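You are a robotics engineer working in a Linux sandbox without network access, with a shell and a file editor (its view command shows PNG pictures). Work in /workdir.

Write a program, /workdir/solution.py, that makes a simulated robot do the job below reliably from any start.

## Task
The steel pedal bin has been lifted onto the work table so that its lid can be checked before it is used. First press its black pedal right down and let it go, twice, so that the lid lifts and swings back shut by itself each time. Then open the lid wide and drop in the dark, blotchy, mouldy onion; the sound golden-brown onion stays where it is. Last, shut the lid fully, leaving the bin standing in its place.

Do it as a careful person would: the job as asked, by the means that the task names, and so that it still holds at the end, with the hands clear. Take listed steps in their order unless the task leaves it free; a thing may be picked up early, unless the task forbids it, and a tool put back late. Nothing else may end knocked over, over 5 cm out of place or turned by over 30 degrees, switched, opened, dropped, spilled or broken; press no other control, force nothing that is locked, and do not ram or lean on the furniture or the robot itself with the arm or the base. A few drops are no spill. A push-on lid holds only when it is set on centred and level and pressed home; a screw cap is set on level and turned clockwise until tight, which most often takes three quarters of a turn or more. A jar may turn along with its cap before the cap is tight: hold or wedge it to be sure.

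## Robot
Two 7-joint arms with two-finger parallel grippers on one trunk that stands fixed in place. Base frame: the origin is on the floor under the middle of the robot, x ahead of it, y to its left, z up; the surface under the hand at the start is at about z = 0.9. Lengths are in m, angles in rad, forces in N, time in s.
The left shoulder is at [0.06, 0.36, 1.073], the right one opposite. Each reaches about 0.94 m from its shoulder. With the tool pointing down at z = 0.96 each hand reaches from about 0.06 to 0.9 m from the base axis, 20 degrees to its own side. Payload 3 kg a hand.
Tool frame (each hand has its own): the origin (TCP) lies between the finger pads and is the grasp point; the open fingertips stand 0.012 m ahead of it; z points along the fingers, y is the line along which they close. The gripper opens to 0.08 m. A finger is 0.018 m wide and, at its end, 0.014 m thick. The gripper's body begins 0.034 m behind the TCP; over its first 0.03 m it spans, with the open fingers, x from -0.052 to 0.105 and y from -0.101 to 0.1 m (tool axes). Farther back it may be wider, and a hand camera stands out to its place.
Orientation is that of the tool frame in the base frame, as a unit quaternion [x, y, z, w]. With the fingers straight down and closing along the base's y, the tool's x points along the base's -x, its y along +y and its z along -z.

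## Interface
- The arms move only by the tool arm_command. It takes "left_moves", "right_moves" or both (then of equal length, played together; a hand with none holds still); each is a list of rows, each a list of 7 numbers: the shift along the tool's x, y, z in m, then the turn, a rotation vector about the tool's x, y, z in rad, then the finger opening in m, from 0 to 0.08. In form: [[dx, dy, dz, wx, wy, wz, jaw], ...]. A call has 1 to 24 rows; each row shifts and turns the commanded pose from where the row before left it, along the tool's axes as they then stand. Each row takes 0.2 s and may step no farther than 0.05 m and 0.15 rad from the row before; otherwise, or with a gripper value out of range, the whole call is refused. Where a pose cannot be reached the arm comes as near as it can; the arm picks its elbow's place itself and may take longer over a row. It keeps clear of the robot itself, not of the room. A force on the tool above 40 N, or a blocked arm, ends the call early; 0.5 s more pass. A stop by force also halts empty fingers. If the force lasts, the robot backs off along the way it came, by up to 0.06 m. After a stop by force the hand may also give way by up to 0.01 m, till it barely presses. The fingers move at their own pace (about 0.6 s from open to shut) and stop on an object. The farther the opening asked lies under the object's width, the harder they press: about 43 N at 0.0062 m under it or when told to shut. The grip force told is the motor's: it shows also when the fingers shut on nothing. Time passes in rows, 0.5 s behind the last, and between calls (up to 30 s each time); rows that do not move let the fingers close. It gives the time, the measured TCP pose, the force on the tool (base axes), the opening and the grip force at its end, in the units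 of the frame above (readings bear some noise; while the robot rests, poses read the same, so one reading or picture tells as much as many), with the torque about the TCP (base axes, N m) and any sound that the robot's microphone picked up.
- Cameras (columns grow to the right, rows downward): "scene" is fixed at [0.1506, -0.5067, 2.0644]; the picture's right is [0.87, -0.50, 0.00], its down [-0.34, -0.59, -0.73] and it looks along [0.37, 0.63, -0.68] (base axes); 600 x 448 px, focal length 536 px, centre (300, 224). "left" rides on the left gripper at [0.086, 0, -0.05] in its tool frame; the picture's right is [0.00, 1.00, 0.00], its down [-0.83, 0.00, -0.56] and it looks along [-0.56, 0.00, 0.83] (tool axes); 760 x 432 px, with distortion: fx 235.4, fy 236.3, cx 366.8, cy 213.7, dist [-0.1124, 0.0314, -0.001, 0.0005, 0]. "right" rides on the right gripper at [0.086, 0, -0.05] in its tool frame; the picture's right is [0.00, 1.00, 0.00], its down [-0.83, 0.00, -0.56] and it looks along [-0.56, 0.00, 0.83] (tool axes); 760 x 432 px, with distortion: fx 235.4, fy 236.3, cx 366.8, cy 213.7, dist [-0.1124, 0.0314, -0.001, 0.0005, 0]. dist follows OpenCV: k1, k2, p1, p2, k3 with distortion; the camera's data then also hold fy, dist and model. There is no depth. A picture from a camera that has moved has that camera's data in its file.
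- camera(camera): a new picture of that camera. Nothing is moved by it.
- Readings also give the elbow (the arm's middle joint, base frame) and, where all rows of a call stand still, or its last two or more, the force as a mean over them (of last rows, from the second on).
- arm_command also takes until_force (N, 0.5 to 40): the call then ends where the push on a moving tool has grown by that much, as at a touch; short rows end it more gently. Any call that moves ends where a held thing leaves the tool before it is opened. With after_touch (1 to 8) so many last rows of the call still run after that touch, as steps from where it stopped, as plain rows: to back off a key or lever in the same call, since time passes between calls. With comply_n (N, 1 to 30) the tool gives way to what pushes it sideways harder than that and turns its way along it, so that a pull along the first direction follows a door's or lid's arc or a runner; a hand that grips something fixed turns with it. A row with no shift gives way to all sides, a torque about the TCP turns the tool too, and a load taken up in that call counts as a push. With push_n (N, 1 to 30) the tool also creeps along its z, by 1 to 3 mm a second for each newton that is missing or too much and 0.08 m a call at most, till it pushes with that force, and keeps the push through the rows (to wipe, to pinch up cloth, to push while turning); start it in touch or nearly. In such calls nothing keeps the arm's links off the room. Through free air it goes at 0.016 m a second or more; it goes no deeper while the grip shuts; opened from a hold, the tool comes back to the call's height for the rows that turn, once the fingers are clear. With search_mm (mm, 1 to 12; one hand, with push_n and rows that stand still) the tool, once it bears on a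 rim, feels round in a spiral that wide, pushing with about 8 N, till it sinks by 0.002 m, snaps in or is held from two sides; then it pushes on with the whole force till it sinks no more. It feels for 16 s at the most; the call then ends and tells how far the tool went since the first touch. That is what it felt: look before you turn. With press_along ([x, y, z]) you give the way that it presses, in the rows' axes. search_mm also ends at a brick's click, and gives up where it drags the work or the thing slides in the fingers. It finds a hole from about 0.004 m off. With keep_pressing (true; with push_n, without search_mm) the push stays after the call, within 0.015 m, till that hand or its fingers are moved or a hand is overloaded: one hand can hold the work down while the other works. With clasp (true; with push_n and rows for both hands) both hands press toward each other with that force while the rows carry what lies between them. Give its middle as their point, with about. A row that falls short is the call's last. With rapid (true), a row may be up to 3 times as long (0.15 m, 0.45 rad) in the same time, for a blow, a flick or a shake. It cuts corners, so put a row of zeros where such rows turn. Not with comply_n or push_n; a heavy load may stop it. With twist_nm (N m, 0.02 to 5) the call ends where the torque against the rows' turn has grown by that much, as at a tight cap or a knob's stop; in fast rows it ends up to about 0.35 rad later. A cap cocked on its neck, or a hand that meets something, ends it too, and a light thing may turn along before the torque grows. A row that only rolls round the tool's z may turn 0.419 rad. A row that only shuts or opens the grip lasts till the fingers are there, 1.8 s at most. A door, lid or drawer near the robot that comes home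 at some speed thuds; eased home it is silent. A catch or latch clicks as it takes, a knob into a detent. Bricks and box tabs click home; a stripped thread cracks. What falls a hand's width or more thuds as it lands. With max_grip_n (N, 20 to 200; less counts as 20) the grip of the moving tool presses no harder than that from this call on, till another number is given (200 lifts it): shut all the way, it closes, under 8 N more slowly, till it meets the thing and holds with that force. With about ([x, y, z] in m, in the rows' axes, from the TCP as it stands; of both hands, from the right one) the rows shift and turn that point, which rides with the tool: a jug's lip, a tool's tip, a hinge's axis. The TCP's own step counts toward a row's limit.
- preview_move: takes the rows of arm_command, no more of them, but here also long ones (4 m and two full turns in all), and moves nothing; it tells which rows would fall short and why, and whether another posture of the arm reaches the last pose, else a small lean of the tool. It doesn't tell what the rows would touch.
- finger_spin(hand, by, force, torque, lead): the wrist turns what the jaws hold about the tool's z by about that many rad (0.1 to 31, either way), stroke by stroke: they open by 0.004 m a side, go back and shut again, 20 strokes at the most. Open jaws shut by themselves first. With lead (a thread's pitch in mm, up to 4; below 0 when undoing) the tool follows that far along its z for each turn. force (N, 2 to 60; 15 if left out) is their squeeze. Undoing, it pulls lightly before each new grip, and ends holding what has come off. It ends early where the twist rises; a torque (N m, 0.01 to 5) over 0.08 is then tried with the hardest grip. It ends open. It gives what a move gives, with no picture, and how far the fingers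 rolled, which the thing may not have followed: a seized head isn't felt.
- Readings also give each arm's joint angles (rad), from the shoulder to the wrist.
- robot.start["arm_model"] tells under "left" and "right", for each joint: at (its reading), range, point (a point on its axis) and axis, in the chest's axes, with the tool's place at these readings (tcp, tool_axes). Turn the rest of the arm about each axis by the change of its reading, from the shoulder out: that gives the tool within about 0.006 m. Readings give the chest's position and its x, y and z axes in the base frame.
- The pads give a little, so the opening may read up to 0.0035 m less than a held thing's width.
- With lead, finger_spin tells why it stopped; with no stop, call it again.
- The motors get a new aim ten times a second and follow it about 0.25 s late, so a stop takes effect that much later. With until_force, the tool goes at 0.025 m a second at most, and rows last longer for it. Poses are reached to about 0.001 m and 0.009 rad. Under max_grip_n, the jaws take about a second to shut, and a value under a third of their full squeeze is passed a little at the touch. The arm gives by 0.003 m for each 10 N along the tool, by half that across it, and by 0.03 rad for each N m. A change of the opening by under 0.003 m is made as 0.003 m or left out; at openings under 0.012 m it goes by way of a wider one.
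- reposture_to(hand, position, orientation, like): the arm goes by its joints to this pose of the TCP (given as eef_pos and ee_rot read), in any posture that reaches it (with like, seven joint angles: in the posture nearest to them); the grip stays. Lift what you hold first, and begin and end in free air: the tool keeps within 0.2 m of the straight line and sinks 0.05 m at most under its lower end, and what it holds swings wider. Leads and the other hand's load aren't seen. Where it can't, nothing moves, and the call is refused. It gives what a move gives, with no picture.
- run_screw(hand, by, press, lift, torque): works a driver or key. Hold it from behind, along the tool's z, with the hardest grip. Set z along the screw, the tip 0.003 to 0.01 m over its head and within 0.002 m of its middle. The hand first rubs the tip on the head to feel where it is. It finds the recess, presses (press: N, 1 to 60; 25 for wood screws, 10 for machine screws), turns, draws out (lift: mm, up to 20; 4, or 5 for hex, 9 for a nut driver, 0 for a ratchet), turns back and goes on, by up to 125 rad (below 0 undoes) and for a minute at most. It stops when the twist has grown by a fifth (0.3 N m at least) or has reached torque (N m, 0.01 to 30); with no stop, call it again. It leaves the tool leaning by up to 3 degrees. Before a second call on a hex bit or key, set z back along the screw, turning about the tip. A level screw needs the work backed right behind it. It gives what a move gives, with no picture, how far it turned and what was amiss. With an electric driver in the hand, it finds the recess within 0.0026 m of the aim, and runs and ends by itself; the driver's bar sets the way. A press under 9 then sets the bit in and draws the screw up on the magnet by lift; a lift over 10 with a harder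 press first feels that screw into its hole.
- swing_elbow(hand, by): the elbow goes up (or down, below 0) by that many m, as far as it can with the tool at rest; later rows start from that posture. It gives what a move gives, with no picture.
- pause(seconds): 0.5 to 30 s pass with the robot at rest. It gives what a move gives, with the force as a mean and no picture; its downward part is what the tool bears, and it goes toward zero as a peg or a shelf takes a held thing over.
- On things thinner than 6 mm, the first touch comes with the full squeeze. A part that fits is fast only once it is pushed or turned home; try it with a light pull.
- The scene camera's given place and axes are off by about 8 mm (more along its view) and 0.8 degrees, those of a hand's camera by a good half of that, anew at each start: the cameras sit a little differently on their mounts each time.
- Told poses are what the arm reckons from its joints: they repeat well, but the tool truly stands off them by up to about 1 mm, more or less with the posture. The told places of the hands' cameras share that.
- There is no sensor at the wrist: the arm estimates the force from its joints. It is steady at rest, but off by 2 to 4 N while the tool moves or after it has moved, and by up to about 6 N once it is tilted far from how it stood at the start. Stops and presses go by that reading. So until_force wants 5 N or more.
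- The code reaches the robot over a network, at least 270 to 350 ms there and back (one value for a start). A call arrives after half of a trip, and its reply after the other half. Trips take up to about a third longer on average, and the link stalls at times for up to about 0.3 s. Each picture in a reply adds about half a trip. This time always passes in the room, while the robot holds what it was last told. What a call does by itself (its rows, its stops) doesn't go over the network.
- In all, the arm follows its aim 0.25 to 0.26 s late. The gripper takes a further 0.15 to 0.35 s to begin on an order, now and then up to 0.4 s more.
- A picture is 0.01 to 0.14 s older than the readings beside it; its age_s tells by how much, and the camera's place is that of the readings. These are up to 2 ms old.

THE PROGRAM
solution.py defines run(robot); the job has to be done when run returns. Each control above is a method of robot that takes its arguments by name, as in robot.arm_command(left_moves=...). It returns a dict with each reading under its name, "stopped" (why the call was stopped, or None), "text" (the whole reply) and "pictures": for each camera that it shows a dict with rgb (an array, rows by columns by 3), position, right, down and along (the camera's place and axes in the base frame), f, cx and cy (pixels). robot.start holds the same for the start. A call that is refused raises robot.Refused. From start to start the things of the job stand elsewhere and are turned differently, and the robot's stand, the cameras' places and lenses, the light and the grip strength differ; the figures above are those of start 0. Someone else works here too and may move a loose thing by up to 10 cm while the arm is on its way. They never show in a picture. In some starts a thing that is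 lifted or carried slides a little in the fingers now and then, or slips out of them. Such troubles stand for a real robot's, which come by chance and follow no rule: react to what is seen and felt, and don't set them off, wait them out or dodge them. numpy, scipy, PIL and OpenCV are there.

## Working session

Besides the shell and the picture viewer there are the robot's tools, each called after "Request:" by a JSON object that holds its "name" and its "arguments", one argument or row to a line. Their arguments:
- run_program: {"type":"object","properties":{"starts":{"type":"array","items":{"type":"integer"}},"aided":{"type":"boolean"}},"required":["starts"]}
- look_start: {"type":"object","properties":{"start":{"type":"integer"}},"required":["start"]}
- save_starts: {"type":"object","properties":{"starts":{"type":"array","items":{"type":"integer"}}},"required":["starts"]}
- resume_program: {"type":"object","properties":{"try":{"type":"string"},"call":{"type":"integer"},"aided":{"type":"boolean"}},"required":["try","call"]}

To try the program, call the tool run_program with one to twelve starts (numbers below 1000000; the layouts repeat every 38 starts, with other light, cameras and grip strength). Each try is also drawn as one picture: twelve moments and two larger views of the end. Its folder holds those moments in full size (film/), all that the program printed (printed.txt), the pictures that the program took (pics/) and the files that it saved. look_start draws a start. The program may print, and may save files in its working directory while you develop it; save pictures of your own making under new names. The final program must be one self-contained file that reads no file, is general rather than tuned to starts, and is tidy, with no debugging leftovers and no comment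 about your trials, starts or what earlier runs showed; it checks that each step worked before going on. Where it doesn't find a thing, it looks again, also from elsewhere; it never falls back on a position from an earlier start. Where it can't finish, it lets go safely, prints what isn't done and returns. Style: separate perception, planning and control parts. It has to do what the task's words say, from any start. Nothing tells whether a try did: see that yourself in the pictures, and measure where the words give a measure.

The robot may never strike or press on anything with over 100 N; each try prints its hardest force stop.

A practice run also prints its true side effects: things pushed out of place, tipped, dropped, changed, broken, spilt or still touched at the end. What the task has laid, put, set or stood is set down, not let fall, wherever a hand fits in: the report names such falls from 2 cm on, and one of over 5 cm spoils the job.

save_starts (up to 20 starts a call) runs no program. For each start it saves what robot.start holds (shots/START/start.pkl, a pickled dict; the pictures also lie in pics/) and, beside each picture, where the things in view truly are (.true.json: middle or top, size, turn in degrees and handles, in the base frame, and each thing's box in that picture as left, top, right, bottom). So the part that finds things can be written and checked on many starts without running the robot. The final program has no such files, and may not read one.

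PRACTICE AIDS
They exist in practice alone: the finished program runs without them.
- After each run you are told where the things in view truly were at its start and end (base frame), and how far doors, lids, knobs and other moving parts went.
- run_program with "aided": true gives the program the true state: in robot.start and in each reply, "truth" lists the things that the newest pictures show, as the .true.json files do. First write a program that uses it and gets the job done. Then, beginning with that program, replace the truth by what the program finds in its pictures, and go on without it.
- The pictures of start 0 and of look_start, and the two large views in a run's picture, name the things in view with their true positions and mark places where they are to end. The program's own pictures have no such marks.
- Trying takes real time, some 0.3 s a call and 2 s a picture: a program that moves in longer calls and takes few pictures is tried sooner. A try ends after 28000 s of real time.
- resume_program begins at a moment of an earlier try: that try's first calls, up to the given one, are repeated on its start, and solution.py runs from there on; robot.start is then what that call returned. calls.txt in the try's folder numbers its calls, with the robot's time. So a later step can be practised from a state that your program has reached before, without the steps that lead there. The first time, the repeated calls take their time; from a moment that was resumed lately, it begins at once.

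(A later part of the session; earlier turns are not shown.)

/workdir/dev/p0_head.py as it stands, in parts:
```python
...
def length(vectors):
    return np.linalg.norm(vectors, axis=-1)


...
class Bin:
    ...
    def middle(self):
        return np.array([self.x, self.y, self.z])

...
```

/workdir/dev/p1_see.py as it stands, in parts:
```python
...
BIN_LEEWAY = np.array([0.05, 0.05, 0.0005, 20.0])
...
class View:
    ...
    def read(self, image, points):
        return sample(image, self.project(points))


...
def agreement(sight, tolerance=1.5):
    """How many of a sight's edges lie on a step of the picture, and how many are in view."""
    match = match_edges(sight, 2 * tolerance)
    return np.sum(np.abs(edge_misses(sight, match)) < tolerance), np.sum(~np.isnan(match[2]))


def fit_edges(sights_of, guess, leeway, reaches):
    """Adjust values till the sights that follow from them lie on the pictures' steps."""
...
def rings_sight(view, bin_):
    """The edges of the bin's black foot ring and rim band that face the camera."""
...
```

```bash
    mount = fit_edges(lambda trial: [pad_sight(view.mounted(trial))],
                      [*shifts[np.argmax(likeness)], 0, 0, 0], MOUNT_LEEWAY, (4, 2))
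    agreed, _ = agreement(pad_sight(view.mounted(mount)))
    return mount if agreed > 0.7 * len(sight.edges) else None


def table_grid(step, z):
    """Places over the part of the table that the arms can reach."""
    x, y = np.meshgrid(np.arange(0.15, 1.0, step), np.arange(-0.9, 0.9, step))
    return stack(x, y, z).reshape(-1, 3)


def facing_angles(view, middles, count):
    """Angles round bins standing at these middles, on the side that faces the camera."""
    distance = np.maximum(length((view.camera.position - middles)[..., :2]), BIN_RADIUS)
    spread = 0.9 * np.degrees(np.arccos(BIN_RADIUS / distance))
    return (heading(middles, view.camera.position)[..., None]
            + spread[..., None] * np.linspace(-1, 1, count))


def rings_sight(view, bin_):
    """The edges of the bin's black foot ring and rim band that face the camera."""
    angles = facing_angles(view, bin_.middle, 30)
    edges = np.vstack([ring_edges(BIN_RADIUS, angles, 0, True),
                       ring_edges(WALL_RADIUS, angles, FOOT_HEIGHT, False),
                       ring_edges(BIN_RADIUS, angles, BAND_HEIGHT, True)])
    return Sight(view, view.room_shade, edges + bin_.middle)


def pedal_sight(view, bin_):
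    """The black pedal's outline against the table."""
    camera = bin_.frame.local(view.given.position)
    x, z = PEDAL_FRONT, PEDAL_TOP - PEDAL_THICKNESS * (camera[0] < PEDAL_FRONT)
    edges = [straight_edges([x, -0.035, z], [x, 0.035, z], [1, 0, 0], 12)]
    for side in SIDE.values():
        y = side * PEDAL_HALF_WIDTH
        z = PEDAL_TOP - PEDAL_THICKNESS * (side * camera[1] > PEDAL_HALF_WIDTH)
        edges.append(straight_edges([x + 0.009, y, z], [x + 0.034, y, z], [0, -side, 0], 8))
    return Sight(view, view.room_shade, bin_.frame.point(np.vstack(edges)))


def bin_likeness(view, middles):
    """How well a black foot ring and a black rim band show round each of these middles."""
    angles = facing_angles(view, middles, 11)

    def shade(radius, z):
        return view.read(view.room_shade, middles[:, None] + circle(radius, angles, z))

    foot = contrast(np.minimum(shade(WALL_RADIUS, FOOT_HEIGHT + 0.02), shade(BIN_RADIUS + 0.012, 0)),
                    shade(BIN_RADIUS, FOOT_HEIGHT / 2))
    band = contrast(shade(WALL_RADIUS, BAND_HEIGHT - 0.012), shade(BIN_RADIUS, BAND_HEIGHT + 0.004))
    return foot.mean(axis=1) + band.mean(axis=1)


def bin_stands_at(view, bin_):
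    agreed, in_view = agreement(rings_sight(view, bin_), 2.0)
    return agreed >= max(25, 0.5 * in_view)


def find_bin(views):
    """The bin and the cameras' mounts, fitted together to one view of each hand; or None."""
    def sights_of(trial):
        mounted = map(View.mounted, views, trial[4:].reshape(-1, 6))
        return [sight for view in mounted for sight in (
            rings_sight(view, Bin(*trial[:4])), pedal_sight(view, Bin(*trial[:4])), pad_sight(view))]

    middles = table_grid(0.006, TABLE_Z)
    middle = middles[np.argmax(sum(bin_likeness(view, middles) for view in views))]
    guess = max([Bin(*middle, yaw) for yaw in range(-100, 101, 2)], key=lambda bin_: sum(
        outline_likeness(pedal_sight(view, bin_), 0.009) for view in views))
    values = fit_edges(sights_of, np.concatenate([astuple(guess)] + [view.mount for view in views]),
                       np.concatenate([BIN_LEEWAY] + [MOUNT_LEEWAY] * len(views)), (6, 4, 3))
    bin_, mounted = Bin(*values[:4]), list(map(View.mounted, views, values[4:].reshape(-1, 6)))
    if not any(bin_stands_at(view, bin_) and agreement(pedal_sight(view, bin_))[0] >= 20
               for view in mounted):
        return None
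    return bin_, {view.hand: view.mount for view in mounted}


def mouth_is_open(view, bin_):
    """Whether the black inside shows where the shut lid would be."""
    angles = facing_angles(view, bin_.middle, 11)
    mouth = np.vstack([circle(radius, angles, RIM_HEIGHT) for radius in (0.0, 0.03, 0.06)])
    wall = circle(WALL_RADIUS, angles, BAND_HEIGHT - 0.04)
    light, dark = [view.read(view.room_shade, points + bin_.middle) for points in (wall, mouth)]
    return np.mean(dark < 0.42 * np.median(np.nan_to_num(light))) > 0.5


def skirt_sight(view, bin_, angle):
    """The lower edge of the lid's steel skirt, over the black rim band."""
    angles = 180 + bin_.yaw - facing_angles(view, bin_.middle, 40)
    edges = ring_edges(LID_RADIUS, angles, 0, False) + [HINGE[0], 0, 0]
    return Sight(view, view.room_shade, bin_.lid(angle).point(edges))


def lid_is_shut(view, bin_):
    [angle] = fit_edges(lambda trial: [skirt_sight(view, bin_, *trial)], [0.0], LID_LEEWAY, (5, 3))
    agreed, in_view = agreement(skirt_sight(view, bin_, angle))
    return abs(angle) < 1.5 and agreed >= max(10, 0.3 * in_view) and not mouth_is_open(view, bin_)


def raised_lid_angle(view, bin_):
    """How far the lid stands open, judged by its black tab; None unless it is seen raised."""
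    u = (TAB_ROOT + TAB_END) / 2
    inside = [[u, v, 0] for v in (-0.02, -0.02, -0.02, 0, 0, 0.02, 0.02, 0.02)]
    outside = [[u, -0.055, 0], [u, -0.02, -0.025], [TAB_END + 0.012, -0.02, 0],
               [TAB_END + 0.012, 0, 0], [TAB_ROOT - 0.02, 0, 0],
               [TAB_END + 0.012, 0.02, 0], [u, 0.02, 0.03], [u, 0.055, 0]]
    angles = np.arange(30, LID_WIDE + 4, 0.5)
    light, dark = [view.read(view.room_shade, [bin_.lid(angle).point(points) for angle in angles])
                   for points in (outside, inside)]
    likeness = contrast(light, dark).mean(axis=1)
    best = np.argmax(likeness)
    if likeness[best] < 0.25 or not mouth_is_open(view, bin_):
        return None
    peak = (np.abs(angles - angles[best]) < 4) & (likeness > 0.8 * likeness[best])
    return min(angles[peak].mean(), LID_WIDE)


def ball_circle(view, middles, scale, angles):
    """Points round onions at these middles, at a share of the outline that the camera sees."""
    rays = middles - view.camera.position
    across = unit(np.cross(rays, view.camera.axes[:, 1]))[..., None, :]
    upward = unit(np.cross(rays[..., None, :], across))
    radius = scale * ONION_RADIUS / np.sqrt(np.maximum(1 - (ONION_RADIUS / length(rays)) ** 2, 0.1))
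    spokes = cos(angles)[:, None] * across + sin(angles)[:, None] * upward
    return middles[..., None, :] + radius[..., None, None] * spokes


def ball_sight(view, middle):
    """An onion's outline; sound or mouldy, it is dark in the picture's blue."""
    angles = np.arange(0, 360, 9.0)
    points = [ball_circle(view, middle, 1, angles), ball_circle(view, middle, 1, angles + 2),
              ball_circle(view, middle, 0.97, angles)]
    return Sight(view, view.room_blue, np.stack(points, axis=1))


def find_balls(view, bin_):
    """The middles of the round things of an onion's size on the table, the clearest first."""
    middles = table_grid(0.005, bin_.z + ONION_MIDDLE)
    middles = middles[bin_.off_axis(middles) > BIN_RADIUS + 0.02]
    light, dark = [view.read(view.room_blue, ball_circle(view, middles, scale, np.arange(0, 360, 30.0)))
                   for scale in (1.2, 0.8)]
    likeness = contrast(light, dark).mean(axis=1)
    balls = []
    while likeness.max() > 0.3:
        guess = middles[np.argmax(likeness)]
        ray = unit(guess - view.camera.position)
        likeness[length(np.cross(middles - guess, ray)) < 1.8 * ONION_RADIUS] = 0
        balls.append(fit_edges(lambda trial: [ball_sight(view, trial)], guess, BALL_LEEWAY, (6, 4)))
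    return balls


def looks_mouldy(view, middle):
    """Whether a ball's skin is mostly dark, and blotched with brown and green."""
    def colours(scales):
        points = np.vstack([ball_circle(view, middle, scale, np.arange(0, 360, 12.0)) for scale in scales])
        found = np.stack([view.read(view.rgb[:, :, colour], points) for colour in range(3)], axis=-1)
        return found[~np.isnan(found[:, 0])] + 8

    skin, ground = colours(np.sqrt(np.linspace(0.04, 0.7, 10))), colours([1.2, 1.6])
    red, green, _ = (skin / np.percentile(ground, 60, axis=0)).T
    return np.mean(np.maximum(red, green) < 0.65) > 0.33 and 0.1 < np.std(np.log(red / green)) < 0.3


def find_onion(views, bin_):
    """The middle of the mouldy onion, from the nearest view that shows it; or None."""
    seen = [(length(ball - view.camera.position), ball) for view in views
            for ball in [ball for ball in find_balls(view, bin_) if looks_mouldy(view, ball)][:1]]
    return min(seen, key=lambda found: found[0])[1] if seen else None


EOF
python3 - <<'EOF'
s=open('dev/p2_plan.py').read()
a=s.index('def heading'); b=s.index('def survey_pose'); s=s[:a]+'''def wrist_stretch(hand, pose):
    return length(pose.point(WRIST) - shoulder(hand))


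def nearer_hand(bin_):
    return "left" if bin_.y > 0.02 else "right"


'''+s[b:]
s=s.replace('bin_.frame.position','bin_.middle')
a=s.index('def lid_lowering_path'); b=s.index('def hand_outline')
s=s[:a]+'''def lid_lowering_path(hand, bin_):
    """The inner finger slides out to the tab and bears the lid down to the rim.

    The hand dips before it straightens, so that the wrist doesn't flip over.
    """
    tab = TAB_ROOT + 0.010
    by_underside = [(46, 0.200, 0.068, 38, LID_UNDERSIDE, 10), (44, 0.222, 0.042, 20, LID_UNDERSIDE, 17),
                    (42, 0.240, 0.020, 8, LID_UNDERSIDE, 20)]
    by_tab = [(angle, tab, 0.012, 0, 0, dip) for angle, dip in [(38, 22), (30, 22), (20, 25), (10, 28)]]
    home = [(0, tab, 0.012, 0, w, 28) for w in (0.010, -0.018)]
    return [straddle_pose(hand, bin_, *key) for key in by_underside + by_tab + home]


'''+s[b:]
a=s.index('def grasp_pose')
s=s[:a]+'''def grasp_pose(hand, onion, bin_, attempt):
    """Round the onion's widest part, leaning so that the stem passes the palm.

    The hand leans to where it has room and reach; each attempt prefers another way.
    """
    outline = hand_outline()
    ahead = heading(shoulder(hand), onion)
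    preferred = SIDE[hand] * (70, 25, 90, 45)[attempt % 4]
    pedal = np.array([[PEDAL_FRONT, -PEDAL_HALF_WIDTH, 0], [PEDAL_BACK, PEDAL_HALF_WIDTH, PEDAL_TOP]])

    def pose_for(swing):
        return Pose(onion, tool_axes(-38, ahead + swing)).backed(0.005)

    def cost(swing):
        pose = pose_for(swing)
        points = np.vstack([pose.point(outline), pose.backed(0.09).point(outline)])
        local = bin_.frame.local(points)
        room = min(bin_.off_axis(points).min() - BIN_RADIUS, length(local - local.clip(*pedal)).min())
        overreach = wrist_stretch(hand, pose.backed(0.09)) - WRIST_REACH
        return 50 * max(0.0, 0.04 - room) + 50 * max(0.0, overreach) + abs(swing - preferred) / 200

    return pose_for(min(range(-90, 91, 5), key=cost))


def drop_path(hand, bin_):
    """Over the rim and into the bin's mouth, as low and upright as the arm's reach allows."""
    yaw = heading(shoulder(hand), bin_.middle)
    for tilt in range(10, 66, 5):
        camera_dip = CAMERA_OUT * sin(tilt) - PALM_BEHIND * cos(tilt)
        low, high = [Pose(bin_.frame.point([-0.02, 0, RIM_HEIGHT + height]), tool_axes(tilt, yaw))
                     for height in (0.025 + camera_dip, max(0.075, 0.035 + camera_dip))]
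        if wrist_stretch(hand, high) < WRIST_REACH:
            break
    return [high, low]


'''
open('dev/p2_plan.py','w').write(s)
EOF
cat > dev/p3_ctrl.py <<'EOF'
# --------------------------------------------------------------------------------------
# Control
# --------------------------------------------------------------------------------------

class Trouble(Exception):
    """A move or a check went otherwise than planned."""


class Arms:
    """Moves the hands along paths of poses and keeps the newest readings."""

    MAX_ROWS = 24
    MAX_TURN_RAD = 0.12
    OUT_OF_REACH = "out of reach"

    def __init__(self, robot):
        self.robot = robot
        self.reading = robot.start
        self.jaw = {hand: JAW_OPEN for hand in SIDE}

    def pose(self, hand):
        return Pose(np.array(self.reading[f"{hand}_eef_pos"], float),
                    Rotation.from_quat(self.reading[f"{hand}_ee_rot"]).as_matrix())

    def gap(self, hand):
        return self.reading[f"{hand}_finger_gap"]

    def is_at(self, hand, goal, within=0.015):
        pose = self.pose(hand)
        off_turn = Rotation.from_matrix(pose.axes.T @ goal.axes).magnitude()
        return length(pose.position - goal.position) < within and off_turn < 0.08

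    def rows(self, hand, path, step):
        """Rows along a path, each with the pose that it leads to."""
        position, axes = self.pose(hand)
        rows = []
        for goal in path:
            shift = goal.position - position
            spin = Rotation.from_matrix(axes.T @ goal.axes).as_rotvec()
            count = max(1, int(np.ceil(max(length(shift) / step, length(spin) / self.MAX_TURN_RAD))))
            for _ in range(count):
                row = [*(axes.T @ shift / count), *(spin / count), self.jaw[hand]]
                position = position + shift / count
                axes = axes @ Rotation.from_rotvec(spin / count).as_matrix()
                rows.append(([float(value) for value in row], Pose(position, axes)))
        return rows

    def play(self, paths, step=0.04, **options):
        """Move each hand along its path, together; give why they stopped short, or None."""
        rows = {hand: self.rows(hand, path, step) for hand, path in paths.items()}
        count = max(map(len, rows.values()))
        for hand, own in rows.items():
            own += [([0.0] * 6 + [self.jaw[hand]], own[-1][1])] * (count - len(own))
        for first in range(0, count, self.MAX_ROWS):
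            part = {hand: own[first:first + self.MAX_ROWS] for hand, own in rows.items()}
            moves = {f"{hand}_moves": [row for row, _ in own] for hand, own in part.items()}
            self.reading = self.robot.arm_command(**moves, **options)
            if self.reading["stopped"]:
                return self.reading["stopped"]
            if not all(self.is_at(hand, own[-1][1]) for hand, own in part.items()):
                return self.OUT_OF_REACH
        return None

    def move(self, hand, path, step=0.04, **options):
        why = self.play({hand: path}, step, **options)
        if why:
            raise Trouble(f"the {hand} hand stopped short: {why}")

    def set_jaw(self, hand, opening, **options):
        self.jaw[hand] = opening
        self.play({hand: [self.pose(hand)]}, **options)

    def reposture(self, hand, pose):
        """Go to a pose in free air by the joints, into a posture like that at the start."""
        try:
            self.reading = self.robot.reposture_to(
                hand=hand, position=pose.position.tolist(),
                orientation=Rotation.from_matrix(pose.axes).as_quat().tolist(),
                like=self.robot.start[f"{hand}_joint angles"])
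        except self.robot.Refused:
            self.play({hand: [pose]})

    def place(self, poses):
        """Bring open hands through free air to these poses."""
        self.jaw.update({hand: JAW_OPEN for hand in poses})
        if self.play({hand: [pose] for hand, pose in poses.items()}):
            for hand, pose in poses.items():
                if not self.is_at(hand, pose):
                    self.reposture(hand, pose)

    def wait(self, seconds):
        self.reading = self.robot.pause(seconds=seconds)


class Cameras:
    """Takes the hands' pictures and keeps what is known of each camera's mount."""

    def __init__(self, arms):
        self.arms = arms
        self.mounts = {}

    def view(self, hand):
        picture = self.arms.robot.camera(camera=hand)["pictures"][hand]
        taken = (hand, picture, self.arms.pose(hand), self.arms.gap(hand))
        if self.mounts.get(hand) is None:
            self.mounts[hand] = find_mount(View(*taken, np.zeros(6)))
        return View(*taken, np.zeros(6) if self.mounts[hand] is None else self.mounts[hand])

    def views(self):
        return [self.view(hand) for hand in SIDE]


EOF
cat > dev/p4_job.py <<'EOF'
# --------------------------------------------------------------------------------------
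# The job
# --------------------------------------------------------------------------------------

class Job:
    """The steps in their order: one hand works while the other's camera checks on it."""

    ATTEMPTS = 5

    def __init__(self, robot):
        self.arms = Arms(robot)
        self.cameras = Cameras(self.arms)
        self.bin = None
        self.presses = 0
        self.onion_let_go_over_bin = False

    def run(self):
        steps = [("find the bin", self.survey),
                 ("press the pedal twice", self.work_pedal),
                 ("open the lid", self.open_lid),
                 ("drop in the mouldy onion", self.bin_onion),
                 ("shut the lid", self.shut_lid)]
        for done, (name, step) in enumerate(steps):
            if not self.carry_out(name, step):
                print("Not done:", "; ".join(name for name, _ in steps[done:]))
                return
        print("Done: the pedal was pressed twice, the mouldy onion is in the bin, the lid is shut.")

    def carry_out(self, name, step):
        for attempt in range(self.ATTEMPTS):
            try:
                step(attempt)
                return True
            except (Trouble, self.arms.robot.Refused) as trouble:
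                print(f"Trouble trying to {name}: {trouble}")
                for hand in SIDE:
                    self.withdraw(hand)
        return False

    # Looking and standing clear

    def withdraw(self, hand):
        """Back a hand out along its fingers, if it is near anything, and park it open."""
        pose = self.arms.pose(hand)
        if self.bin is None:
            return
        if pose.position[2] < self.bin.z + RIM_HEIGHT or self.bin.off_axis(pose.position) < 0.22:
            self.arms.play({hand: [pose.backed(0.08)]}, 0.015)
        self.park(hand)

    def park(self, hand):
        pose = watch_pose(hand, self.bin)
        self.arms.place({hand: pose})
        self.arms.reposture(hand, pose)

    def look_for_bin(self):
        """Update the bin's place from both hands' pictures; give the views if it showed."""
        views = self.cameras.views()
        found = find_bin(views)
        if found is None:
            return None
        self.bin, self.cameras.mounts = found
        return [view.mounted(self.cameras.mounts[view.hand]) for view in views]

    def survey(self, attempt):
        self.arms.place({hand: survey_pose(hand, attempt) for hand in SIDE})
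        views = self.look_for_bin()
        if views is None:
            raise Trouble("the bin doesn't show")
        return views

    def face_bin(self, attempt):
        """Measure the bin from close by; give the working hand and the other hand's view."""
        if attempt > 0:
            self.survey(attempt - 1)
        hand, expected = nearer_hand(self.bin), front_pose(self.bin)
        self.arms.place({hand: expected, OTHER[hand]: watch_pose(OTHER[hand], self.bin)})
        views = self.look_for_bin()
        if views is None or length(front_pose(self.bin).position - expected.position) > 0.04:
            raise Trouble("the bin isn't where it was")
        return hand, next(view for view in views if view.hand != hand)

    def check_bin(self, hand):
        """Before a hand touches the bin, see with the other that it still stands in its place."""
        if not bin_stands_at(self.cameras.view(OTHER[hand]), self.bin):
            raise Trouble("the bin isn't where it was")

    def sees(self, hand, test):
        """Whether a test holds in a hand's view, giving the lid some time to settle."""
        for _ in range(3):
            if test(self.cameras.view(hand), self.bin):
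                return True
            self.arms.wait(1.0)
        return False

    # The pedal

    def work_pedal(self, attempt):
        hand, view = self.face_bin(attempt)
        if mouth_is_open(view, self.bin):
            self.shut_lid(0)
            hand, _ = self.face_bin(0)
        above = pedal_pose(self.bin, 0.14).shifted(-0.06 * self.bin.frame.axes[:, 0])
        self.arms.jaw[hand] = 0.0
        self.arms.move(hand, [above, pedal_pose(self.bin, 0.02)])
        self.check_bin(hand)
        while self.presses < 2:
            self.press_pedal(hand)
            lifted = self.sees(OTHER[hand], mouth_is_open)
            self.arms.move(hand, [pedal_pose(self.bin, 0.02)], 0.006)
            if not lifted:
                raise Trouble("the lid didn't lift")
            if not self.sees(OTHER[hand], lid_is_shut):
                raise Trouble("the lid didn't swing shut")
            self.presses += 1
        self.arms.move(hand, [above, front_pose(self.bin)])

    def press_pedal(self, hand):
        """Most of the way at once, then slowly till the pedal's stop is felt."""
        nearly, beyond = [pedal_pose(self.bin, height - PEDAL_TRAVEL) for height in (0.004, -0.011)]
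        self.arms.play({hand: [nearly]}, 0.004, until_force=35)
        for _ in range(3):
            why = self.arms.play({hand: [beyond]}, 0.001, until_force=12)
            over_bottom = self.arms.pose(hand).position[2] - pedal_pose(self.bin, -PEDAL_TRAVEL).position[2]
            if why and abs(over_bottom) < 0.004:
                return
            if over_bottom < 0:
                break
        raise Trouble("the pedal wasn't felt to go right down")

    # The lid

    def open_lid(self, attempt):
        hand, _ = self.face_bin(attempt)
        before, under = under_tab_path(hand, self.bin)
        self.arms.jaw[hand] = 0.0
        self.arms.move(hand, [before])
        self.check_bin(hand)
        self.arms.move(hand, [under], 0.012)
        why = self.arms.play({hand: lid_opening_path(hand, self.bin)}, 0.014)
        if why not in (None, Arms.OUT_OF_REACH):
            raise Trouble(f"the {hand} hand stopped short: {why}")
        self.arms.move(hand, [self.arms.pose(hand).backed(0.06), beside_lid_pose(hand, self.bin)])
        self.park(hand)
        if not self.sees(OTHER[hand], lambda *seen: (raised_lid_angle(*seen) or 0) >= LID_STAYS_UP):
            raise Trouble("the lid doesn't stand wide open")

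    def shut_lid(self, attempt):
        hand, view = self.face_bin(attempt)
        if mouth_is_open(view, self.bin):
            self.lower_lid(hand, raised_lid_angle(view, self.bin))
        self.park(hand)
        if not all(self.sees(either, lid_is_shut) for either in SIDE):
            raise Trouble("the lid isn't seen to be shut")

    def lower_lid(self, hand, angle):
        if angle is None:
            raise Trouble("the lid's tab doesn't show")
        hook = hook_pose(hand, self.bin, angle)
        self.arms.move(hand, [beside_lid_pose(hand, self.bin), hook.backed(0.09)])
        self.check_bin(hand)
        self.arms.move(hand, [hook], 0.012)
        self.arms.move(hand, lid_pulling_path(hand, self.bin), 0.010)
        *lowering, home = lid_lowering_path(hand, self.bin)
        self.arms.move(hand, lowering, 0.012)
        self.arms.move(hand, [home], 0.004)
        self.arms.move(hand, [home.shifted(-0.05 * self.bin.frame.axes[:, 0]), front_pose(self.bin)])

    # The onion

    def bin_onion(self, attempt):
        onion = self.search_onion(thorough=not self.onion_let_go_over_bin)
        if onion is None:
            if self.onion_let_go_over_bin:
                return
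            raise Trouble("the mouldy onion doesn't show")
        self.onion_let_go_over_bin = False
        hand = "left" if onion[1] > self.bin.y else "right"
        self.arms.place({OTHER[hand]: watch_pose(OTHER[hand], self.bin)})
        if not self.sees(OTHER[hand], mouth_is_open):
            self.open_lid(0)
        grasp = self.grasp_onion(hand, onion, attempt)
        self.carry_onion(hand, grasp)
        if self.search_onion(thorough=False) is not None:
            raise Trouble("the mouldy onion is still on the table")

    def search_onion(self, thorough):
        """The mouldy onion's middle, looked for from one place or from several; or None."""
        for attempt in range(3 if thorough else 1):
            onion = find_onion(self.survey(attempt), self.bin)
            if onion is not None:
                return onion
        if not thorough:
            return None
        self.arms.place({hand: watch_pose(hand, self.bin) for hand in SIDE})
        return find_onion(self.cameras.views(), self.bin)

    def sight_onion(self, hand):
        onion = find_onion([self.cameras.view(hand)], self.bin)
        if onion is None:
            raise Trouble("the mouldy onion went out of sight")
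        return onion

    def grasp_onion(self, hand, onion, attempt):
        """Come down on the onion, looking again at each stage, and grip it."""
        grasp = grasp_pose(hand, onion, self.bin, attempt)
        hover = grasp.backed(0.09)
        self.arms.move(hand, [hover.raised(0.27), hover.raised(0.1)])
        for _ in range(4):
            onion = self.sight_onion(hand)
            grasp = grasp_pose(hand, onion, self.bin, attempt)
            self.arms.move(hand, [grasp.backed(0.09)])
            if length(self.sight_onion(hand) - onion) > 0.015:
                continue
            self.arms.move(hand, [grasp.backed(0.06)], 0.015)
            shift = self.sight_onion(hand) - onion
            if length(shift) < 0.012:
                grasp = grasp.shifted(shift * [1, 1, 0])
                break
            self.arms.move(hand, [grasp.backed(0.09).raised(0.05)])
        else:
            raise Trouble("the mouldy onion doesn't stay in one place")
        self.arms.play({hand: [grasp.backed(0.05), grasp]}, 0.005, until_force=8)
        if not self.arms.is_at(hand, grasp, within=0.012):
            raise Trouble("the fingers didn't get round the onion")
        self.arms.set_jaw(hand, 0.0, max_grip_n=30)
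        if not self.holds_onion(hand):
            self.arms.set_jaw(hand, JAW_OPEN)
            raise Trouble("the fingers missed the onion")
        return grasp

    def holds_onion(self, hand):
        return self.arms.gap(hand) > 1.4 * ONION_RADIUS

    def carry_onion(self, hand, grasp):
        """Up beside the bin and over its mouth; on trouble the onion is put back."""
        high, low = drop_path(hand, self.bin)
        lifted = grasp.raised(high.position[2] - grasp.position[2])
        try:
            self.arms.move(hand, [grasp.raised(0.03)], 0.015)
            self.check_bin(hand)
            self.arms.move(hand, [lifted, high, low])
            if not self.holds_onion(hand):
                raise Trouble("the onion slipped out")
        except Trouble:
            if self.holds_onion(hand):
                self.put_back(hand, grasp, lifted)
            else:
                self.onion_let_go_over_bin = self.bin.off_axis(self.arms.pose(hand).position) < 0.16
            raise
        self.arms.set_jaw(hand, JAW_OPEN)
        self.onion_let_go_over_bin = True
        self.arms.move(hand, [high, watch_pose(hand, self.bin)])

    def put_back(self, hand, grasp, lifted):
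        if self.arms.pose(hand).position[2] > self.bin.z + RIM_HEIGHT:
            self.arms.play({hand: [lifted]})
        self.arms.play({hand: [grasp.raised(0.02)]})
        self.arms.play({hand: [grasp]}, 0.005, until_force=8)
        self.arms.set_jaw(hand, JAW_OPEN)


def run(robot):
    Job(robot).run()
EOF
cat > dev/dbg.py <<'EOF'


import pickle as _pk
np.set_printoptions(precision=4, suppress=True, linewidth=200)
_LOG=[]; _LINES=[]
def _p(*a): _LINES.append(' '.join(map(str,a)))
def _wrap(name,fmt=lambda r:r):
    f=globals()[name]
    def g(*a,**k):
        r=f(*a,**k); _p('   ',name,fmt(r)); return r
    globals()[name]=g
for _n in ['lid_is_shut','raised_lid_angle','find_onion','bin_stands_at']: _wrap(_n)
_wrap('find_bin',lambda r:r and np.round(astuple(r[0]),4))
_play=Arms.play
def _play2(self,paths,step=0.04,**o):
    import sys
    fr=sys._getframe(1)
    while fr.f_code.co_name in('move','place','set_jaw'): fr=fr.f_back
    r=_play(self,paths,step,**o); R=self.reading
    for h,p in paths.items():
        _p(f"{R['time']:.0f}",fr.f_code.co_name,h[0],'err',(1000*(self.pose(h).position-p[-1].position)).round(1),'F',R[h+'_contact_force'],'gap',self.gap(h),np.round(R[h+'_joint angles'],1),R.get('heard') or '',r or '')
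    return r
Arms.play=_play2
_view=Cameras.view
def _view2(self,hand):
    import sys
    v=_view(self,hand); fr=sys._getframe(1)
    while fr.f_code.co_name in('views','<listcomp>','look_for_bin','sees','<genexpr>'): fr=fr.f_back
    _LOG.append(dict(tag=fr.f_code.co_name,hand=hand,tool=tuple(v.tool),gap=v.gap,mount=v.mount,pic=_last['pic'],time=self.arms.reading['time']))
    return v
Cameras.view=_view2
_last={}
def run(robot):
    cam=robot.camera
    class R:
        def __getattr__(s,n): return getattr(robot,n)
        def camera(s,camera):
            o=cam(camera=camera); _last['pic']=o['pictures'][camera]; return o
    try: Job(R()).run()
    finally:
        open('dbg.txt','w').write('\n'.join(_LINES)+'\n'); _pk.dump(_LOG,open('views.pkl','wb'))
EOF
cat > dev/build.sh <<'EOF'
cd /workdir/dev; cat p0_head.py p1_see.py p2_plan.py p3_ctrl.py p4_job.py > ../solution.py; [ "$1" = dbg ] && cat dbg.py >> ../solution.py; cd ..; python3 -c "import solution"
EOF
sh dev/build.sh dbg
cat > dev/t7.py <<'EOF'
from tl import *
np.set_printoptions(precision=1)
for r,L in logs():
    if r in('008_start1','009_start3'): continue
    sh={h:S.find_mount(mkview([l for l in L if l['cam']==h][0])) for h in('left','right')}
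    V=lambda l:mkview(l,sh[l['cam']]); tb=truebin(L[0]); E=lambda b:np.array([(b.x-tb.x)*1e3,(b.y-tb.y)*1e3,(b.z-.9)*1e3,b.yaw])
    b,sh=S.find_bin([V(l) for l in L[:2]]); e0=E(b); b,sh=S.find_bin([V(l) for l in L[2:4]]); e1=E(b);b,sh=S.find_bin([V(l) for l in L[2:4]]); print(r,e0,e1,E(b))
    on=np.array(T(L[0],'mouldy onion')['centre']); out=[]
    for l in L:
        v=V(l)
        if l['tag'] in('survey','front','high','hover'):
            o=S.find_onion([v],b); out.append(l['tag'][:2]+str(None if o is None else (o-on)[:2]*1e3))
        if l['tag'] in('front3','end'): out.append(l['tag'][:2]+str(S.find_onion([v],b)))
    print('   ',' '.join(out))
    print('   ',[(l['tag'][:3],int(S.bin_stands_at(V(l),b)),int(S.bin_stands_at(V(l),S.Bin(b.x+.012,b.y,b.z,b.yaw))),int(S.lid_is_shut(V(l),b)),S.raised_lid_angle(V(l),b)) for l in L if l['tag'] in('pressed','released','open','end')])
EOF
cd dev; python3 t7.py
```

```text
009_start9 [ 1.1 -1.9 -0.3 -0.3] [-1.6 -0.8 -0.3 -0. ] [-2.3 -0.7 -0.2 -0.1]
    su[-1.3 -0.6] su[-4.6 -4.5] fr[-1.8 -2. ] hi[0.3 0.2] ho[-0.2  1.1] frNone enNone enNone
    [('pre', 1, 1, 0, np.float64(68.5)), ('rel', 1, 1, 1, None), ('rel', 1, 1, 1, None), ('ope', 1, 1, 0, 94.0), ('ope', 1, 1, 0, 94.0), ('end', 1, 0, 1, None), ('end', 1, 1, 1, None)]
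010_start38 [-2.6 -1.5 -0.5 -0.2] [-1.  -1.2 -0.1 -0.1] [-0.8 -0.7 -0.1 -0.1]
    su[-1.6  0.8] su[-3.6 -5.2] fr[-0.3 -1.1] hi[-0.3  0.4] ho[-0.7  0.7] frNone enNone enNone
    [('pre', 1, 1, 0, np.float64(67.5)), ('rel', 1, 1, 1, None), ('rel', 1, 1, 1, None), ('ope', 1, 1, 0, np.float64(92.25)), ('ope', 1, 1, 0, 94.0), ('end', 1, 0, 1, None), ('end', 1, 1, 1, None)]
010_start41 [ 1.2 -1.8 -0.2 -0.2] [-0.8 -0.9  0.1 -0.2] [-0.9 -0.8  0.1 -0.2]
    su[ 1.  -1.3] su[-0.7 -3. ] fr[-0.1 -1.3] hi[ 1.3 -0.1] ho[0.8 0.5] frNone enNone enNone
    [('pre', 1, 1, 0, np.float64(68.75)), ('rel', 1, 1, 1, None), ('rel', 1, 1, 1, None), ('ope', 1, 1, 0, 94.0), ('ope', 1, 1, 0, 94.0), ('end', 1, 0, 1, None), ('end', 1, 1, 1, None)]
010_start48 [-3.4  0.7 -0.3 -0. ] [-1.8  0.4  0.1 -0.4] [-1.3 -0.4  0.1 -0.5]
    su[-1.3 -0.8] su[ 0.9 -0.3] fr[0.1 0.2] hi[-0.3 -0.4] ho[-0.5 -0.1] frNone enNone enNone
    [('pre', 1, 1, 0, np.float64(67.5)), ('rel', 1, 0, 1, None), ('rel', 1, 1, 1, None), ('ope', 1, 1, 0, 94.0), ('ope', 1, 1, 0, 94.0), ('end', 1, 0, 1, None), ('end', 1, 1, 1, None)]
010_start50 [-1.6  0.3 -0.4 -0. ] [-1.8  0.  -0.1 -0.1] [-2.2 -0.3 -0.1 -0.2]
    su[-1.9 -1.7] su[-2.3 -2.5] fr[-1.5 -1.2] hi[-0.3 -1.5] ho[-0.3 -0.9] frNone enNone enNone
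    [('pre', 1, 1, 0, np.float64(67.0)), ('rel', 1, 1, 1, None), ('rel', 1, 1, 1, None), ('ope', 1, 1, 0, 94.0), ('ope', 1, 0, 0, 94.0), ('end', 1, 0, 1, None), ('end', 1, 1, 1, None)]
```

```bash
cd /workdir; python3 - <<'EOF'
s=open('dev/p1_see.py').read()
a=s.index('def bin_stands_at'); b=s.index('def find_bin')
s=s[:a]+'''def rings_agree(view, bin_):
    agreed, in_view = agreement(rings_sight(view, bin_))
    return agreed >= max(25, 0.5 * in_view)


def bin_stands_at(view, bin_):
    """Whether the bin's rings show within a few millimetres of this place."""
    def moved(place):
        return Bin(*place, bin_.z, bin_.yaw)

    place = fit_edges(lambda trial: [rings_sight(view, moved(trial))], bin_.middle[:2],
                      BIN_LEEWAY[:2], (8, 5, 3))
    return length(place - bin_.middle[:2]) < 0.008 and rings_agree(view, moved(place))


'''+s[b:]
s=s.replace("if not any(bin_stands_at(view, bin_) and agreement","if not any(rings_agree(view, bin_) and agreement")
open('dev/p1_see.py','w').write(s)
EOF
sh dev/build.sh dbg; cd dev; python3 t7.py | grep pre | sed 's/np.float64//g'
```

```text
    [('pre', 1, 0, 0, (68.5)), ('rel', 1, 0, 1, None), ('rel', 1, 0, 1, None), ('ope', 1, 0, 0, 94.0), ('ope', 1, 0, 0, 94.0), ('end', 1, 0, 1, None), ('end', 1, 0, 1, None)]
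    [('pre', 1, 0, 0, (67.5)), ('rel', 1, 0, 1, None), ('rel', 1, 0, 1, None), ('ope', 1, 0, 0, (92.25)), ('ope', 1, 0, 0, 94.0), ('end', 1, 0, 1, None), ('end', 1, 0, 1, None)]
    [('pre', 1, 0, 0, (68.75)), ('rel', 1, 0, 1, None), ('rel', 1, 0, 1, None), ('ope', 1, 0, 0, 94.0), ('ope', 1, 0, 0, 94.0), ('end', 1, 0, 1, None), ('end', 1, 0, 1, None)]
    [('pre', 1, 0, 0, (67.5)), ('rel', 1, 0, 1, None), ('rel', 1, 0, 1, None), ('ope', 1, 0, 0, 94.0), ('ope', 1, 0, 0, 94.0), ('end', 1, 0, 1, None), ('end', 1, 0, 1, None)]
    [('pre', 1, 0, 0, (67.0)), ('rel', 1, 0, 1, None), ('rel', 1, 0, 1, None), ('ope', 1, 0, 0, 94.0), ('ope', 1, 0, 0, 94.0), ('end', 1, 0, 1, None), ('end', 1, 0, 1, None)]
```

Request:
{"name": "run_program", "arguments": {
  "starts": [79,47,76]
}}

```text
start 79: the program ran to its end; ended at 134 s after 68 calls; force stops 0; side effects: none; picture: runs/011_start79/film.png
truly, at the start (base frame, m): pedal middle [0.4, -0.15, 0.939], turned to -0.0 degrees (shut 0.0, open 6.0); pedal bin lid middle [0.549, -0.15, 1.263], turned to -0.0 degrees (shut 0.0, open 94.0); mouldy onion middle [0.4, 0.1, 0.939], turned -90.0 degrees; pedal bin middle [0.55, -0.15, 1.072], turned -90.0 degrees; large glass mixing bowl middle [0.7, -0.4, 0.952], turned -90.0 degrees; kitchen scale middle [0.63, 0.28, 0.909], turned -90.0 degrees; kitchen scale tare button middle [0.544, 0.225, 0.919], slid to -0.0 (shut 0.0, open 0.002); onion middle [0.38, -0.45, 0.939], turned -90.0 degrees; drinking glass middle [0.714, -0.578, 0.954], turned -90.0 degrees
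truly, at the end (base frame, m): pedal middle [0.4, -0.15, 0.939], turned to -0.0 degrees (shut 0.0, open 6.0); pedal bin lid middle [0.549, -0.15, 1.263], turned to -0.0 degrees (shut 0.0, open 94.0); pedal bin middle [0.55, -0.15, 1.072], turned -90.0 degrees
truly, parts that move: pedal turns from 0 (shut) to 6 (open) degrees: -0 at the start, -0 to 6.3 on the way, -0 at the end; pedal bin lid turns from 0 (shut) to 94 (open) degrees: -0 at the start, -0 to 91.5 on the way, -0 at the end; kitchen scale tare button slides from 0 (shut) to 2 (open) mm: -0 at the start, -0 to -0 on the way, -0 at the end
Done: the pedal was pressed twice, the mouldy onion is in the bin, the lid is shut.

start 47: the program ran to its end; ended at 247 s after 118 calls; force stops 0; side effects: none; picture: runs/011_start47/film.png
truly, at the start (base frame, m): pedal middle [0.6, -0.15, 0.939], turned to -0.0 degrees (shut 0.0, open 6.0); pedal bin lid middle [0.749, -0.15, 1.263], turned to -0.0 degrees (shut 0.0, open 94.0); mouldy onion middle [0.6, 0.1, 0.939], turned -90.0 degrees; pedal bin middle [0.75, -0.15, 1.072], turned -90.0 degrees; onion middle [0.58, -0.45, 0.939], turned -90.0 degrees; kitchen scale tare button middle [0.744, 0.225, 0.919], slid to -0.0 (shut 0.0, open 0.002)
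truly, at the end (base frame, m): pedal middle [0.601, -0.15, 0.939], turned to -0.0 degrees (shut 0.0, open 6.0); pedal bin lid middle [0.75, -0.15, 1.263], turned to -0.0 degrees (shut 0.0, open 94.0); pedal bin middle [0.751, -0.15, 1.072], turned -90.0 degrees
truly, parts that move: pedal turns from 0 (shut) to 6 (open) degrees: -0 at the start, -0 to 6.4 on the way, -0 at the end; pedal bin lid turns from 0 (shut) to 94 (open) degrees: -0 at the start, -0 to 91.7 on the way, -0 at the end; kitchen scale tare button slides from 0 (shut) to 2 (open) mm: -0 at the start, -0 to -0 on the way, -0 at the end
Trouble trying to drop in the mouldy onion: the left hand stopped short: out of reach
Trouble trying to drop in the mouldy onion: the left hand stopped short: out of reach
Done: the pedal was pressed twice, the mouldy onion is in the bin, the lid is shut.

start 76: the program ran to its end; ended at 135 s after 68 calls; force stops 0; side effects: none; picture: runs/011_start76/film.png
truly, at the start (base frame, m): pedal middle [0.45, 0.05, 0.939], turned to -0.0 degrees (shut 0.0, open 6.0); pedal bin lid middle [0.599, 0.05, 1.263], turned to -0.0 degrees (shut 0.0, open 94.0); mouldy onion middle [0.45, 0.3, 0.939], turned -90.0 degrees; pedal bin middle [0.6, 0.05, 1.072], turned -90.0 degrees; kitchen scale tare button middle [0.594, 0.425, 0.919], slid to -0.0 (shut 0.0, open 0.002); drinking glass middle [0.764, -0.378, 0.954], turned -90.0 degrees; onion middle [0.43, -0.25, 0.939], turned -90.0 degrees; kitchen scale middle [0.68, 0.48, 0.909], turned -90.0 degrees; tablespoon middle [0.69, 0.31, 0.909], turned -2.0 degrees; large glass mixing bowl middle [0.75, -0.2, 0.952], turned -90.0 degrees
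truly, at the end (base frame, m): pedal middle [0.45, 0.05, 0.939], turned to -0.0 degrees (shut 0.0, open 6.0); pedal bin lid middle [0.599, 0.05, 1.263], turned to -0.0 degrees (shut 0.0, open 94.0); pedal bin middle [0.6, 0.05, 1.072], turned -90.0 degrees
truly, parts that move: pedal turns from 0 (shut) to 6 (open) degrees: -0 at the start, -0 to 6.4 on the way, -0 at the end; pedal bin lid turns from 0 (shut) to 94 (open) degrees: -0 at the start, -0 to 91.3 on the way, -0 at the end; kitchen scale tare button slides from 0 (shut) to 2 (open) mm: -0 at the start, -0 to -0 on the way, -0 at the end
Done: the pedal was pressed twice, the mouldy onion is in the bin, the lid is shut.
```

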